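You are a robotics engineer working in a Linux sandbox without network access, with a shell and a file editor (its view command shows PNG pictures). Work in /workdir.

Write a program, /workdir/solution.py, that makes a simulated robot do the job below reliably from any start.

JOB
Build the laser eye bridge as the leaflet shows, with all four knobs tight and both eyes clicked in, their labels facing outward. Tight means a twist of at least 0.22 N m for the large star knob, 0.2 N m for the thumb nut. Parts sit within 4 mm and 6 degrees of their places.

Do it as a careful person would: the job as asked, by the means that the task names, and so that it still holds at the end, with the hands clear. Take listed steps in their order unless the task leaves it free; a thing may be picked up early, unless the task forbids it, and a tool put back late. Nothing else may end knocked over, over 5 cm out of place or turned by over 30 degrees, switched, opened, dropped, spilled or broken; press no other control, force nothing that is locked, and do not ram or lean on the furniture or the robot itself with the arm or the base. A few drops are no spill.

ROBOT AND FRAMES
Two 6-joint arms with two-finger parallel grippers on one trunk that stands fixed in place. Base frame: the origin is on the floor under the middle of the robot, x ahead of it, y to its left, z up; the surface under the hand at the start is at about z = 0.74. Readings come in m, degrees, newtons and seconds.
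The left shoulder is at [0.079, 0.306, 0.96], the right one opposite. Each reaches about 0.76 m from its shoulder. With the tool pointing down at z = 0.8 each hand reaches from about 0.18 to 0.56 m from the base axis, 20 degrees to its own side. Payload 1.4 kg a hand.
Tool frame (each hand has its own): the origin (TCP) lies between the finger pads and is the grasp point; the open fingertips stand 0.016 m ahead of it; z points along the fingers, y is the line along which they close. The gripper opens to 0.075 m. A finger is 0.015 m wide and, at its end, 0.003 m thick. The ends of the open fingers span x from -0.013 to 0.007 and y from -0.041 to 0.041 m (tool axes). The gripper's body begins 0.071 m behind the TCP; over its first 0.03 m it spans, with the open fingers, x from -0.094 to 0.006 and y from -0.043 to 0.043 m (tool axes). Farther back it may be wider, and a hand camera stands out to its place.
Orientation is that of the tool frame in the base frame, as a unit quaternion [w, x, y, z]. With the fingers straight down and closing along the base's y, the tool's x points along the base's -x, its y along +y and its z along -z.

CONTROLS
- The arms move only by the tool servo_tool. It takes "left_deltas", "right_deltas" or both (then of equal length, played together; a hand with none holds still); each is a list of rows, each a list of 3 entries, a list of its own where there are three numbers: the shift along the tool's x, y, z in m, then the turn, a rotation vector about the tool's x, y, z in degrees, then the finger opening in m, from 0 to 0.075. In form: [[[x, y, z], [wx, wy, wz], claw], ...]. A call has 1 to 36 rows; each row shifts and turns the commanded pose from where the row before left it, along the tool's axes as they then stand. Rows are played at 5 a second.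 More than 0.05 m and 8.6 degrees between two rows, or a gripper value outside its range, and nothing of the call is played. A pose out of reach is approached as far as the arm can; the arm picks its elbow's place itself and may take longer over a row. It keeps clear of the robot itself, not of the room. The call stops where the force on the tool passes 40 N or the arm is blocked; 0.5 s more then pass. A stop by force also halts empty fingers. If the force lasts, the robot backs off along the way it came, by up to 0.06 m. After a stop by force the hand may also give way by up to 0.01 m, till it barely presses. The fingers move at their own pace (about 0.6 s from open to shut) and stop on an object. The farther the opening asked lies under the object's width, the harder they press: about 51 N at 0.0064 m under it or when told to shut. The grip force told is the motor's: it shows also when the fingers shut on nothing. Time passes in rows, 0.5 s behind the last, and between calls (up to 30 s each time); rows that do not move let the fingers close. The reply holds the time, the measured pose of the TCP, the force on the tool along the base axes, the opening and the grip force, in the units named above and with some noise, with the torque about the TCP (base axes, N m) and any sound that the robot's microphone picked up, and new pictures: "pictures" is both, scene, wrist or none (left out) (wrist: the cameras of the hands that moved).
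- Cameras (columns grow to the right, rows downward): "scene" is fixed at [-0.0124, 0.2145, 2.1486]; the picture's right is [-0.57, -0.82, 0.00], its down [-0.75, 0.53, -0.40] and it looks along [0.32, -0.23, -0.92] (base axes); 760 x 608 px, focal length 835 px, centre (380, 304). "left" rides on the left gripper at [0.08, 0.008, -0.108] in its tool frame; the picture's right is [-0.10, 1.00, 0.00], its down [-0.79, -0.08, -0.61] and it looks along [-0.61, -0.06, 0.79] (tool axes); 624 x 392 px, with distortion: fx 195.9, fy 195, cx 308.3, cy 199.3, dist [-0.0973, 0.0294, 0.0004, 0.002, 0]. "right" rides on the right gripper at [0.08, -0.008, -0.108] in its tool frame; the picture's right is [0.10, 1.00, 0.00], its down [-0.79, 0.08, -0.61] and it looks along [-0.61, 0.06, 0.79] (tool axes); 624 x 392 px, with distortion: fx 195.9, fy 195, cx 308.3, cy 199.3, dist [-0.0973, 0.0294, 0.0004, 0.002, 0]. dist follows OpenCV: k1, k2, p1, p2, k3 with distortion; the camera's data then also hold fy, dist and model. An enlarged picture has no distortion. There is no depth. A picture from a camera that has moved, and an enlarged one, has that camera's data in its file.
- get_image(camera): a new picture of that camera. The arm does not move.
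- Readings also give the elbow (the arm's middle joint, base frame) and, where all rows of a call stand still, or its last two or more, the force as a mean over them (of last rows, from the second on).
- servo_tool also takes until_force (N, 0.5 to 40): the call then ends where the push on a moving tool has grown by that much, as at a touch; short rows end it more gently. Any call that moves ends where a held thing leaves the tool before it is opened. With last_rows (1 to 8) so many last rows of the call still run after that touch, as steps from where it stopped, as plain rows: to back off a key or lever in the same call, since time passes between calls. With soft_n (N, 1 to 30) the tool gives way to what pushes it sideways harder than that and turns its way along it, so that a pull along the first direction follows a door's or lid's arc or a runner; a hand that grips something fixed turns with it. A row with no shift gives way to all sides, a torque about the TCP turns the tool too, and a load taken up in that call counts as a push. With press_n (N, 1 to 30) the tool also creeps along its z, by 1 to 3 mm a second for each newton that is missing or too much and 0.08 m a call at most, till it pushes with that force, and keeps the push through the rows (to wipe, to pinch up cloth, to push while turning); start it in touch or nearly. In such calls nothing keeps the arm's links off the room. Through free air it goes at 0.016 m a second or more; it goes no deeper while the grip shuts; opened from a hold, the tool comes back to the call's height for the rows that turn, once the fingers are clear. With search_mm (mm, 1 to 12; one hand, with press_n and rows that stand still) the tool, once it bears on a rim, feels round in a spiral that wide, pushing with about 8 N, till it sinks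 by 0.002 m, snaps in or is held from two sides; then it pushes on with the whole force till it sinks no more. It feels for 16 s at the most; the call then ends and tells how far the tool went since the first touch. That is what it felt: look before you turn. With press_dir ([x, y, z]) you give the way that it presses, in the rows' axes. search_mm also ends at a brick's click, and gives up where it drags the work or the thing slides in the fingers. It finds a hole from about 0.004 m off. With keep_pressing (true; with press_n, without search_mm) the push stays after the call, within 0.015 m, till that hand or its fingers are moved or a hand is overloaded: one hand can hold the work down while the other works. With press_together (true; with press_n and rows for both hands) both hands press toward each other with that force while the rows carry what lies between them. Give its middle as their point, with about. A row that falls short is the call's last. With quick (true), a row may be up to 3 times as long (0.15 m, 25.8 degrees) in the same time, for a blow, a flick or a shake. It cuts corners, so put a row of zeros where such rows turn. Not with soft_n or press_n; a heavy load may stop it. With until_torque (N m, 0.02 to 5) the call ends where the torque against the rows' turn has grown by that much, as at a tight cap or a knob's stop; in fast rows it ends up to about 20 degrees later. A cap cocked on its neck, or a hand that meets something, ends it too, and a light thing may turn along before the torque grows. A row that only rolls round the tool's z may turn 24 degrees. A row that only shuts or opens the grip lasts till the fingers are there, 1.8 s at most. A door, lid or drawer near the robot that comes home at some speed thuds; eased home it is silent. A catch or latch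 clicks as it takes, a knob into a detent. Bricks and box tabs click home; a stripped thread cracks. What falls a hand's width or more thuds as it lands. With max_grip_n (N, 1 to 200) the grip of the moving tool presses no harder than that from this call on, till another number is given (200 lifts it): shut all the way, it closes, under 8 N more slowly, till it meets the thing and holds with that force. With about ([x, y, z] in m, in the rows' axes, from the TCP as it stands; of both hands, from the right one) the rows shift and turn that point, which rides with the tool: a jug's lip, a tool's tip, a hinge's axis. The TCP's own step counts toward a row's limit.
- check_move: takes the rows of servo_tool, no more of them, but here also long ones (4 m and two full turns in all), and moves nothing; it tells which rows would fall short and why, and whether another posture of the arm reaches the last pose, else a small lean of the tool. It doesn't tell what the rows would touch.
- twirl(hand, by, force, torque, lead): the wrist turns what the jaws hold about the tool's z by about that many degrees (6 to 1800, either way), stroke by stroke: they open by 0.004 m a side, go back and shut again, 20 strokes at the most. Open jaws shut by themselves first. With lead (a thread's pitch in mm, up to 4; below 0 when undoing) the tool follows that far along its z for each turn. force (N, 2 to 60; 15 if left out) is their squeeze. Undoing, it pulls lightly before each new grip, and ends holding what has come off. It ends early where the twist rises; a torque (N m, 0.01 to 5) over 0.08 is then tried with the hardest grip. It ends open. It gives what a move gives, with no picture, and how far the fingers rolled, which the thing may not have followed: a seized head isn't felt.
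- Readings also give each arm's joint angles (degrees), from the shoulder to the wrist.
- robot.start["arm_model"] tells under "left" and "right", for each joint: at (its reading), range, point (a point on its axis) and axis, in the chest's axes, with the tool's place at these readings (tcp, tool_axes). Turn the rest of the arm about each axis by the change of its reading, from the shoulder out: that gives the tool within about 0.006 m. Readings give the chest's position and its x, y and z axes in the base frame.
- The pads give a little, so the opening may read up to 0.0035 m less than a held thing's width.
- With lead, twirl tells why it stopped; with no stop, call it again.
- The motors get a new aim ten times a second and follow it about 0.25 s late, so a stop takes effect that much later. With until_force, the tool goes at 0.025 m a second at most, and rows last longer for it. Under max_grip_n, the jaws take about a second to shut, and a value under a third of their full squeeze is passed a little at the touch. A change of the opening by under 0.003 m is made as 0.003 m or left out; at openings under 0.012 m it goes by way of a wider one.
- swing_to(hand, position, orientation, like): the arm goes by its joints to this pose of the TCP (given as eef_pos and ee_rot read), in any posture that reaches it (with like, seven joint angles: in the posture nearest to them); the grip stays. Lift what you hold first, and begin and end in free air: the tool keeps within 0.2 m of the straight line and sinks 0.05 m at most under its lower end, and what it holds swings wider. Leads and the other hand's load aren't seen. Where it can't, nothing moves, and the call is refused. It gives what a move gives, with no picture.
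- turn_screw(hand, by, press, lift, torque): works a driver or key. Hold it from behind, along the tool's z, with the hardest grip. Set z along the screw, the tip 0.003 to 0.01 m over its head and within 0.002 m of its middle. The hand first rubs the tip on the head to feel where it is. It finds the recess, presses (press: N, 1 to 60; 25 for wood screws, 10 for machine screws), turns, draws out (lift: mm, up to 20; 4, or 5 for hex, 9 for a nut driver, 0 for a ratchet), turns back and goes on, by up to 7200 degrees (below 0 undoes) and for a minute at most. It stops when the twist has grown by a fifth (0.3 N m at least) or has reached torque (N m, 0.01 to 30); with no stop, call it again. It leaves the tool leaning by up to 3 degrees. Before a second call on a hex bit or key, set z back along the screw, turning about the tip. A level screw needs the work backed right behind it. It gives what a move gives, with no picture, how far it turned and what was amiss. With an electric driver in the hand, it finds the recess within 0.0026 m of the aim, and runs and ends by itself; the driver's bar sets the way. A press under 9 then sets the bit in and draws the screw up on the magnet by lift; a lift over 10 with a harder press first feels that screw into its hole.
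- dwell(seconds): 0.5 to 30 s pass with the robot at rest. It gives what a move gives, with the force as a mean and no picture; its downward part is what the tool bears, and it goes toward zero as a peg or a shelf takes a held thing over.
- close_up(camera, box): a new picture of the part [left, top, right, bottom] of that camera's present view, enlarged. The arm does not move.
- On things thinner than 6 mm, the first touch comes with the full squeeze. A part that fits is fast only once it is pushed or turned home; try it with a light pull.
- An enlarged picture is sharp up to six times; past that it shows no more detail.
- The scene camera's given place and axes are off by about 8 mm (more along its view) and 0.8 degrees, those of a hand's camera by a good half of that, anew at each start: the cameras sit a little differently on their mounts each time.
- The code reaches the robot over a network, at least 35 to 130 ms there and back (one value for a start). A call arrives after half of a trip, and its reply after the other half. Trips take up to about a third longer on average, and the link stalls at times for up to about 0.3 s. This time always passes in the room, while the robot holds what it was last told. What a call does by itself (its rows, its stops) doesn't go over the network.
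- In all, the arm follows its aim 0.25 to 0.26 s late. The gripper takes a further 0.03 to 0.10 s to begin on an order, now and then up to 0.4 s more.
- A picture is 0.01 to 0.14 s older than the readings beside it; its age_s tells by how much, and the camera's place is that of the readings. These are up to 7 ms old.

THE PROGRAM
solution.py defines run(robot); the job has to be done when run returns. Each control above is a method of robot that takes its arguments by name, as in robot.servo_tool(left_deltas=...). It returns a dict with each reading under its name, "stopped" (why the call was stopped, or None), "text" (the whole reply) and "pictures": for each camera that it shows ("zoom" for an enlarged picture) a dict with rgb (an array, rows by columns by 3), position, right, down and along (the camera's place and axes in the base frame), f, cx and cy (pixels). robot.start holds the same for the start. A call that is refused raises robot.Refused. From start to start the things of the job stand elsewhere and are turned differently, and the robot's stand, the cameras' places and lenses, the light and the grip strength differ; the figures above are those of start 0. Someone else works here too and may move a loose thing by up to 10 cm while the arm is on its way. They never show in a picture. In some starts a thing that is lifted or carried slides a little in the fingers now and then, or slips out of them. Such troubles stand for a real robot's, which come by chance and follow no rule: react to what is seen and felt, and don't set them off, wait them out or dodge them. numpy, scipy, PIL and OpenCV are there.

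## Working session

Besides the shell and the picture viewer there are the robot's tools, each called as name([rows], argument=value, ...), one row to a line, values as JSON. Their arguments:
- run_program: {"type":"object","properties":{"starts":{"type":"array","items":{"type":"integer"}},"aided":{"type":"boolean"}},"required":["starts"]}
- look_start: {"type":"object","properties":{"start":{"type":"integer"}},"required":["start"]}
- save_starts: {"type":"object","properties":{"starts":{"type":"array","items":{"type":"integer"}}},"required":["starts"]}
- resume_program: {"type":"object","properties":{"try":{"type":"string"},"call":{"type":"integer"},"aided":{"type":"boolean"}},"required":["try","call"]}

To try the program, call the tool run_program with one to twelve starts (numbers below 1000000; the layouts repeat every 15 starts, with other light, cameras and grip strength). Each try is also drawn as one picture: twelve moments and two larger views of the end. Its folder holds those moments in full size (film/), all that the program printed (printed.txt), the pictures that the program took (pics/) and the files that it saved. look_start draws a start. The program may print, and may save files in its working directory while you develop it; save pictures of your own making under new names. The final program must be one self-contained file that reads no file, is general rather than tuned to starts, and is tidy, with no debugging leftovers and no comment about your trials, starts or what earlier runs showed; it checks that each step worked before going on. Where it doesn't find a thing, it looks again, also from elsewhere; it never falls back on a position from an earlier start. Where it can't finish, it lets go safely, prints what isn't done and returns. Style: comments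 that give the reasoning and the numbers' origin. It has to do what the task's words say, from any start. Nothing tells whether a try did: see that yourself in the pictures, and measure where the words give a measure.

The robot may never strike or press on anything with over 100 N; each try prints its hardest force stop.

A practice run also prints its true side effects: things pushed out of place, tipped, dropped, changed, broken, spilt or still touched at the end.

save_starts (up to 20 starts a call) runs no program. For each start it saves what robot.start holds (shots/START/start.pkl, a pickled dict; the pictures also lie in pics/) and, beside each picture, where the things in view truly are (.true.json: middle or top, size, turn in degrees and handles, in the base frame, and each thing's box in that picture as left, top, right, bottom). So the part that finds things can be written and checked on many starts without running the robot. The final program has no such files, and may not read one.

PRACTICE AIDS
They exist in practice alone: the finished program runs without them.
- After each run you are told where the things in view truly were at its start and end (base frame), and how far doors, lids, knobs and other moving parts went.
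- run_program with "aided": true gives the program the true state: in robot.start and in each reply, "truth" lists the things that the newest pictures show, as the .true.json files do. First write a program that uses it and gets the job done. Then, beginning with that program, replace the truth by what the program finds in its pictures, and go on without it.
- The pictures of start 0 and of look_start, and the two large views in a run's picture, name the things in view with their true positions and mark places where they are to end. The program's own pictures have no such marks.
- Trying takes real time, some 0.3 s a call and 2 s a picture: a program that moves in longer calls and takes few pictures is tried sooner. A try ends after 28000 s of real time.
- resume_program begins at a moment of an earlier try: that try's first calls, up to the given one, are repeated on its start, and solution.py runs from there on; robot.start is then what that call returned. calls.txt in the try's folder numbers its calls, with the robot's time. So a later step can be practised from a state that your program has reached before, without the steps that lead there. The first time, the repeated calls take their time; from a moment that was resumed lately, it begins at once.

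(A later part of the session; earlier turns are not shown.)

run_program(starts=[2,3,5,10,16,19,21,22])

```text
start 2: the program ran to its end; ended at 95 s after 76 calls; force stops 0; side effects: none; picture: runs/018_start2/film.png
truly, at the start (base frame, m): cross bar middle [0.675, -0.198, 0.754], turned 86.0 degrees; bridge post middle [0.63, 0.32, 0.823], turned -90.0 degrees; height spacer middle [0.357, 0.082, 0.749], turned -174.0 degrees; sensor hanger middle [0.536, -0.247, 0.769], turned -32.0 degrees; bridge post middle [0.63, 0.26, 0.823], turned -90.0 degrees; height spacer middle [0.604, 0.416, 0.749], turned 30.0 degrees; sensor hanger middle [0.564, -0.13, 0.769], turned 123.0 degrees; reflector strip middle [0.389, -0.473, 0.748], turned 136.0 degrees; large star knob middle [0.486, 0.276, 0.753], turned -149.0 degrees; thumb nut middle [0.432, 0.082, 0.753], turned 0.0 degrees; laser eye middle [0.237, -0.171, 0.748], turned 25.0 degrees; large star knob middle [0.535, 0.358, 0.753], turned -169.0 degrees; thumb nut middle [0.562, 0.231, 0.753], turned 74.0 degrees; laser eye middle [0.356, -0.147, 0.748], turned 157.0 degrees
truly, at the end (base frame, m): cross bar middle [0.675, -0.198, 0.754], turned 86.0 degrees; bridge post middle [0.63, 0.32, 0.823], turned -90.0 degrees; height spacer middle [0.357, 0.082, 0.749], turned -174.0 degrees; sensor hanger middle [0.536, -0.247, 0.769], turned -32.0 degrees; bridge post middle [0.63, 0.26, 0.823], turned -90.0 degrees; height spacer middle [0.604, 0.416, 0.749], turned 30.0 degrees; sensor hanger middle [0.564, -0.13, 0.769], turned 123.0 degrees; reflector strip middle [0.389, -0.473, 0.748], turned 136.0 degrees; large star knob middle [0.486, 0.276, 0.753], turned -149.0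 degrees; thumb nut middle [0.432, 0.082, 0.753], turned 0.0 degrees; laser eye middle [0.237, -0.171, 0.748], turned 25.0 degrees; large star knob middle [0.535, 0.358, 0.753], turned -169.0 degrees; thumb nut middle [0.562, 0.231, 0.753], turned 74.0 degrees; laser eye middle [0.356, -0.147, 0.748], turned 157.0 degrees

start 3: the program ran to its end; ended at 91 s after 70 calls; force stops 0; side effects: none; picture: runs/018_start3/film.png
truly, at the start (base frame, m): cross bar middle [0.628, -0.046, 0.754], turned 86.0 degrees; bridge post middle [0.63, 0.37, 0.823], turned -90.0 degrees; height spacer middle [0.396, 0.048, 0.749], turned 169.0 degrees; sensor hanger middle [0.735, -0.189, 0.769], turned 142.0 degrees; bridge post middle [0.63, 0.31, 0.823], turned -90.0 degrees; height spacer middle [0.531, 0.45, 0.749], turned -49.0 degrees; sensor hanger middle [0.421, -0.384, 0.769], turned 2.0 degrees; reflector strip middle [0.52, -0.203, 0.748], turned 162.0 degrees; large star knob middle [0.438, 0.19, 0.753], turned 134.0 degrees; thumb nut middle [0.373, 0.35, 0.753], turned -90.0 degrees; laser eye middle [0.622, -0.456, 0.748], turned -18.0 degrees; large star knob middle [0.607, 0.185, 0.753], turned 132.0 degrees; thumb nut middle [0.372, 0.395, 0.753], turned 167.0 degrees; laser eye middle [0.516, -0.415, 0.748], turned 144.0 degrees
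truly, at the end (base frame, m): cross bar middle [0.628, -0.046, 0.754], turned 86.0 degrees; bridge post middle [0.63, 0.37, 0.823], turned -90.0 degrees; height spacer middle [0.396, 0.048, 0.749], turned 169.0 degrees; sensor hanger middle [0.735, -0.189, 0.769], turned 142.0 degrees; bridge post middle [0.63, 0.31, 0.823], turned -90.0 degrees; height spacer middle [0.531, 0.45, 0.749], turned -49.0 degrees; sensor hanger middle [0.421, -0.384, 0.769], turned 2.0 degrees; reflector strip middle [0.52, -0.203, 0.748], turned 162.0 degrees; large star knob middle [0.438, 0.19, 0.753], turned 134.0 degrees; thumb nut middle [0.373, 0.35, 0.753], turned -90.0 degrees; laser eye middle [0.622, -0.456, 0.748], turned -18.0 degrees; large star knob middle [0.607, 0.185, 0.753], turned 132.0 degrees; thumb nut middle [0.372, 0.395, 0.753], turned 167.0 degrees; laser eye middle [0.516, -0.415, 0.748], turned 144.0 degrees

start 5: the program ran to its end; ended at 94 s after 73 calls; force stops 0; side effects: none; picture: runs/018_start5/film.png
truly, at the start (base frame, m): cross bar middle [0.619, -0.218, 0.754], turned -67.0 degrees; bridge post middle [0.63, 0.42, 0.823], turned -90.0 degrees; height spacer middle [0.574, 0.131, 0.749], turned -69.0 degrees; sensor hanger middle [0.583, -0.406, 0.769], turned -148.0 degrees; bridge post middle [0.63, 0.36, 0.823], turned -90.0 degrees; height spacer middle [0.276, 0.366, 0.749], turned 129.0 degrees; sensor hanger middle [0.262, 0.053, 0.769], turned 70.0 degrees; reflector strip middle [0.436, -0.24, 0.748], turned 176.0 degrees; large star knob middle [0.583, 0.275, 0.753], turned 101.0 degrees; thumb nut middle [0.624, 0.223, 0.753], turned 16.0 degrees; laser eye middle [0.342, -0.061, 0.748], turned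 79.0 degrees; large star knob middle [0.418, 0.556, 0.753], turned -55.0 degrees; thumb nut middle [0.555, 0.34, 0.753], turned -128.0 degrees; laser eye middle [0.395, -0.173, 0.748], turned -107.0 degrees
truly, at the end (base frame, m): cross bar middle [0.619, -0.218, 0.754], turned -67.0 degrees; bridge post middle [0.63, 0.42, 0.823], turned -90.0 degrees; height spacer middle [0.574, 0.131, 0.749], turned -69.0 degrees; sensor hanger middle [0.583, -0.406, 0.769], turned -148.0 degrees; bridge post middle [0.63, 0.36, 0.823], turned -90.0 degrees; height spacer middle [0.276, 0.366, 0.749], turned 129.0 degrees; sensor hanger middle [0.262, 0.053, 0.769], turned 70.0 degrees; reflector strip middle [0.436, -0.24, 0.748], turned 176.0 degrees; large star knob middle [0.583, 0.275, 0.753], turned 101.0 degrees; thumb nut middle [0.624, 0.223, 0.753], turned 16.0 degrees; laser eye middle [0.342, -0.061, 0.748], turned 79.0 degrees; large star knob middle [0.418, 0.556, 0.753], turned -55.0 degrees; thumb nut middle [0.555, 0.34, 0.753], turned -128.0 degrees; laser eye middle [0.395, -0.173, 0.748], turned -107.0 degrees

start 10: the program ran to its end; ended at 95 s after 69 calls; force stops 0; side effects: none; picture: runs/018_start10/film.png
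truly, at the start (base frame, m): cross bar middle [0.698, -0.297, 0.754], turned -106.0 degrees; bridge post middle [0.63, 0.42, 0.823], turned -90.0 degrees; height spacer middle [0.545, 0.503, 0.749], turned -38.0 degrees; sensor hanger middle [0.416, 0.013, 0.769], turned 172.0 degrees; bridge post middle [0.63, 0.36, 0.823], turned -90.0 degrees; height spacer middle [0.597, 0.114, 0.749], turned 66.0 degrees; sensor hanger middle [0.477, -0.179, 0.769], turned -65.0 degrees; reflector strip middle [0.559, -0.338, 0.748], turned 56.0 degrees; large star knob middle [0.474, 0.361, 0.753], turned -66.0 degrees; thumb nut middle [0.357, 0.172, 0.753], turned -75.0 degrees; laser eye middle [0.38, -0.106, 0.748], turned -136.0 degrees; large star knob middle [0.66, 0.498, 0.753], turned 24.0 degrees; thumb nut middle [0.595, 0.215, 0.753], turned -179.0 degrees; laser eye middle [0.227, -0.124, 0.748], turned -179.0 degrees
truly, at the end (base frame, m): cross bar middle [0.698, -0.297, 0.754], turned -106.0 degrees; bridge post middle [0.63, 0.42, 0.823], turned -90.0 degrees; height spacer middle [0.545, 0.503, 0.749], turned -38.0 degrees; sensor hanger middle [0.416, 0.013, 0.769], turned 172.0 degrees; bridge post middle [0.63, 0.36, 0.823], turned -90.0 degrees; height spacer middle [0.597, 0.114, 0.749], turned 66.0 degrees; sensor hanger middle [0.477, -0.179, 0.769], turned -65.0 degrees; reflector strip middle [0.559, -0.338, 0.748], turned 56.0 degrees; large star knob middle [0.474, 0.361, 0.753], turned -66.0 degrees; thumb nut middle [0.357, 0.172, 0.753], turned -75.0 degrees; laser eye middle [0.38, -0.106, 0.748], turned -136.0 degrees; large star knob middle [0.66, 0.498, 0.753], turned 24.0 degrees; thumb nut middle [0.595, 0.215, 0.753], turned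 -179.0 degrees; laser eye middle [0.227, -0.124, 0.748], turned -179.0 degrees

start 16: the program ran to its end; ended at 97 s after 73 calls; force stops 0; side effects: none; picture: runs/018_start16/film.png
truly, at the start (base frame, m): cross bar middle [0.523, -0.354, 0.754], turned -1.0 degrees; bridge post middle [0.63, 0.32, 0.823], turned -90.0 degrees; height spacer middle [0.587, 0.391, 0.749], turned -44.0 degrees; sensor hanger middle [0.442, -0.227, 0.769], turned -179.0 degrees; bridge post middle [0.63, 0.26, 0.823], turned -90.0 degrees; height spacer middle [0.734, 0.27, 0.749], turned 52.0 degrees; sensor hanger middle [0.353, -0.022, 0.769], turned 118.0 degrees; reflector strip middle [0.713, -0.452, 0.748], turned -174.0 degrees; large star knob middle [0.425, -0.02, 0.753], turned -99.0 degrees; thumb nut middle [0.434, 0.263, 0.753], turned -108.0 degrees; laser eye middle [0.36, -0.243, 0.748], turned 156.0 degrees; large star knob middle [0.349, 0.432, 0.753], turned -78.0 degrees; thumb nut middle [0.581, 0.16, 0.753], turned -92.0 degrees; laser eye middle [0.598, -0.122, 0.748], turned 33.0 degrees
truly, at the end (base frame, m): cross bar middle [0.523, -0.354, 0.754], turned -1.0 degrees; bridge post middle [0.63, 0.32, 0.823], turned -90.0 degrees; height spacer middle [0.587, 0.391, 0.749], turned -44.0 degrees; sensor hanger middle [0.442, -0.227, 0.769], turned -179.0 degrees; bridge post middle [0.63, 0.26, 0.823], turned -90.0 degrees; height spacer middle [0.734, 0.27, 0.749], turned 52.0 degrees; sensor hanger middle [0.353, -0.022, 0.769], turned 118.0 degrees; reflector strip middle [0.713, -0.452, 0.748], turned -174.0 degrees; large star knob middle [0.425, -0.02, 0.753], turned -99.0 degrees; thumb nut middle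 [0.434, 0.263, 0.753], turned -108.0 degrees; laser eye middle [0.36, -0.243, 0.748], turned 156.0 degrees; large star knob middle [0.349, 0.432, 0.753], turned -78.0 degrees; thumb nut middle [0.581, 0.16, 0.753], turned -92.0 degrees; laser eye middle [0.598, -0.122, 0.748], turned 33.0 degrees

start 19: the program ran to its end; ended at 97 s after 72 calls; force stops 0; side effects: none; picture: runs/018_start19/film.png
truly, at the start (base frame, m): cross bar middle [0.616, -0.102, 0.754], turned 83.0 degrees; bridge post middle [0.63, 0.32, 0.823], turned -90.0 degrees; height spacer middle [0.563, 0.277, 0.749], turned 45.0 degrees; sensor hanger middle [0.419, -0.14, 0.769], turned -75.0 degrees; bridge post middle [0.63, 0.26, 0.823], turned -90.0 degrees; height spacer middle [0.564, 0.164, 0.749], turned 34.0 degrees; sensor hanger middle [0.432, -0.324, 0.769], turned -168.0 degrees; reflector strip middle [0.328, -0.421, 0.748], turned -14.0 degrees; large star knob middle [0.339, 0.06, 0.753], turned -18.0 degrees; thumb nut middle [0.471, 0.47, 0.753], turned -156.0 degrees; laser eye middle [0.582, -0.392, 0.748], turned -98.0 degrees; large star knob middle [0.567, 0.081, 0.753], turned 12.0 degrees; thumb nut middle [0.398, 0.384, 0.753], turned 160.0 degrees; laser eye middle [0.704, -0.262, 0.748], turned 173.0 degrees
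truly, at the end (base frame, m): cross bar middle [0.616, -0.102, 0.754], turned 83.0 degrees; bridge post middle [0.63, 0.32, 0.823], turned -90.0 degrees; height spacer middle [0.563, 0.277, 0.749], turned 45.0 degrees; sensor hanger middle [0.419, -0.14, 0.769], turned -75.0 degrees; bridge post middle [0.63, 0.26, 0.823], turned -90.0 degrees; height spacer middle [0.564, 0.164, 0.749], turned 34.0 degrees; sensor hanger middle [0.432, -0.324, 0.769], turned -168.0 degrees; reflector strip middle [0.328, -0.421, 0.748], turned -14.0 degrees; large star knob middle [0.339, 0.06, 0.753], turned -18.0 degrees; thumb nut middle [0.471, 0.47, 0.753], turned -156.0 degrees; laser eye middle [0.582, -0.392, 0.748], turned -98.0 degrees; large star knob middle [0.567, 0.081, 0.753], turned 12.0 degrees; thumb nut middle [0.398, 0.384, 0.753], turned 160.0 degrees; laser eye middle [0.704, -0.262, 0.748], turned 173.0 degrees

start 21: the program ran to its end; ended at 96 s after 72 calls; force stops 0; side effects: none; picture: runs/018_start21/film.png
truly, at the start (base frame, m): cross bar middle [0.619, -0.233, 0.754], turned -87.0 degrees; bridge post middle [0.63, 0.27, 0.823], turned -90.0 degrees; height spacer middle [0.408, -0.043, 0.749], turned 44.0 degrees; sensor hanger middle [0.756, -0.32, 0.769], turned -125.0 degrees; bridge post middle [0.63, 0.21, 0.823], turned -90.0 degrees; height spacer middle [0.672, 0.084, 0.749], turned 17.0 degrees; sensor hanger middle [0.362, -0.464, 0.769], turned -42.0 degrees; reflector strip middle [0.675, -0.447, 0.748], turned -81.0 degrees; large star knob middle [0.436, 0.423, 0.753], turned 68.0 degrees; thumb nut middle [0.283, 0.147, 0.753], turned 177.0 degrees; laser eye middle [0.47, -0.495, 0.748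], turned 70.0 degrees; large star knob middle [0.597, 0.076, 0.753], turned 16.0 degrees; thumb nut middle [0.551, 0.28, 0.753], turned -154.0 degrees; laser eye middle [0.545, -0.31, 0.748], turned -12.0 degrees
truly, at the end (base frame, m): cross bar middle [0.619, -0.233, 0.754], turned -87.0 degrees; bridge post middle [0.63, 0.27, 0.823], turned -90.0 degrees; height spacer middle [0.408, -0.043, 0.749], turned 44.0 degrees; sensor hanger middle [0.756, -0.32, 0.769], turned -125.0 degrees; bridge post middle [0.63, 0.21, 0.823], turned -90.0 degrees; height spacer middle [0.672, 0.084, 0.749], turned 17.0 degrees; sensor hanger middle [0.362, -0.464, 0.769], turned -42.0 degrees; reflector strip middle [0.675, -0.447, 0.748], turned -81.0 degrees; large star knob middle [0.436, 0.423, 0.753], turned 68.0 degrees; thumb nut middle [0.283, 0.147, 0.753], turned 177.0 degrees; laser eye middle [0.47, -0.495, 0.748], turned 70.0 degrees; large star knob middle [0.597, 0.076, 0.753], turned 16.0 degrees; thumb nut middle [0.551, 0.28, 0.753], turned -154.0 degrees; laser eye middle [0.545, -0.31, 0.748], turned -12.0 degrees

start 22: the program ran to its end; ended at 98 s after 72 calls; force stops 0; side effects: none; picture: runs/018_start22/film.png
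truly, at the start (base frame, m): cross bar middle [0.626, -0.08, 0.754], turned 75.0 degrees; bridge post middle [0.63, 0.27, 0.823], turned -90.0 degrees; height spacer middle [0.552, 0.299, 0.749], turned -128.0 degrees; sensor hanger middle [0.442, -0.122, 0.769], turned -86.0 degrees; bridge post middle [0.63, 0.21, 0.823], turned -90.0 degrees; height spacer middle [0.343, 0.282, 0.749], turned -56.0 degrees; sensor hanger middle [0.602, -0.322, 0.769], turned -30.0 degrees; reflector strip middle [0.338, -0.34, 0.748], turned 55.0 degrees; large star knob middle [0.419, 0.047, 0.753], turned 86.0 degrees; thumb nut middle [0.627, 0.343, 0.753], turned -20.0 degrees; laser eye middle [0.371, -0.228, 0.748], turned 122.0 degrees; large star knob middle [0.421, 0.218, 0.753], turned 2.0 degrees; thumb nut middle [0.476, 0.34, 0.753], turned 88.0 degrees; laser eye middle [0.534, -0.424, 0.748], turned 47.0 degrees
truly, at the end (base frame, m): cross bar middle [0.626, -0.08, 0.754], turned 75.0 degrees; bridge post middle [0.63, 0.27, 0.823], turned -90.0 degrees; height spacer middle [0.552, 0.299, 0.749], turned -128.0 degrees; sensor hanger middle [0.442, -0.122, 0.769], turned -86.0 degrees; bridge post middle [0.63, 0.21, 0.823], turned -90.0 degrees; height spacer middle [0.343, 0.282, 0.749], turned -56.0 degrees; sensor hanger middle [0.602, -0.322, 0.769], turned -30.0 degrees; reflector strip middle [0.338, -0.34, 0.748], turned 55.0 degrees; large star knob middle [0.419, 0.047, 0.753], turned 86.0 degrees; thumb nut middle [0.627, 0.343, 0.753], turned -20.0 degrees; laser eye middle [0.371, -0.228, 0.748], turned 122.0 degrees; large star knob middle [0.421, 0.218, 0.753], turned 2.0 degrees; thumb nut middle [0.476, 0.34, 0.753], turned 88.0 degrees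; laser eye middle [0.534, -0.424, 0.748], turned 47.0 degrees
```

```bash
cd /workdir; wc -l src/*.py dev/*.py; ls runs | tail -20
```

```text
   175 src/10_geometry.py
   305 src/20_vision.py
   288 src/30_things.py
   274 src/40_arm.py
    53 src/45_blobs.py
   142 src/50_bench.py
   148 src/55_survey.py
   130 src/57_calibrate.py
   214 src/60_plan.py
   100 src/70_hand.py
   110 src/75_join.py
    47 src/90_job.py
    17 dev/C.py
    59 dev/L.py
    42 dev/S.py
    29 dev/exp0.py
    68 dev/exp1.py
    41 dev/exp2.py
    68 dev/hooks.py
    41 dev/kin.py
    44 dev/log.py
    34 dev/m1.py
    24 dev/m10.py
    11 dev/m11.py
    12 dev/m12.py
    21 dev/m13.py
    14 dev/m14.py
    22 dev/m2.py
    46 dev/m3.py
    49 dev/m4.py
    16 dev/m5.py
    34 dev/m6.py
    51 dev/m7.py
    23 dev/m8.py
    47 dev/m9.py
    21 dev/r1.py
    36 dev/r2.py
    16 dev/r3.py
     6 dev/r4.py
    16 dev/r5.py
    14 dev/r6.py
    18 dev/r7.py
    25 dev/r8.py
    11 dev/sh.py
     7 dev/t1.py
    30 dev/t10.py
     7 dev/t11.py
    19 dev/t12.py
    21 dev/t13.py
    11 dev/t14.py
    16 dev/t2.py
    21 dev/t3.py
    11 dev/t4.py
     9 dev/t5.py
     3 dev/t6.py
    31 dev/t7.py
    10 dev/t8.py
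     9 dev/t9.py
    16 dev/u.py
   165 dev/vis.py
    30 dev/world.py
    44 dev/xlib.py
  3422 total
009_start0
009_start7
010_start0
011_start0
012_start0
013_start0
014_start0
015_start0
016_start0
017_start0
017_start2
017_start5
018_start10
018_start16
018_start19
018_start2
018_start21
018_start22
018_start3
018_start5
```

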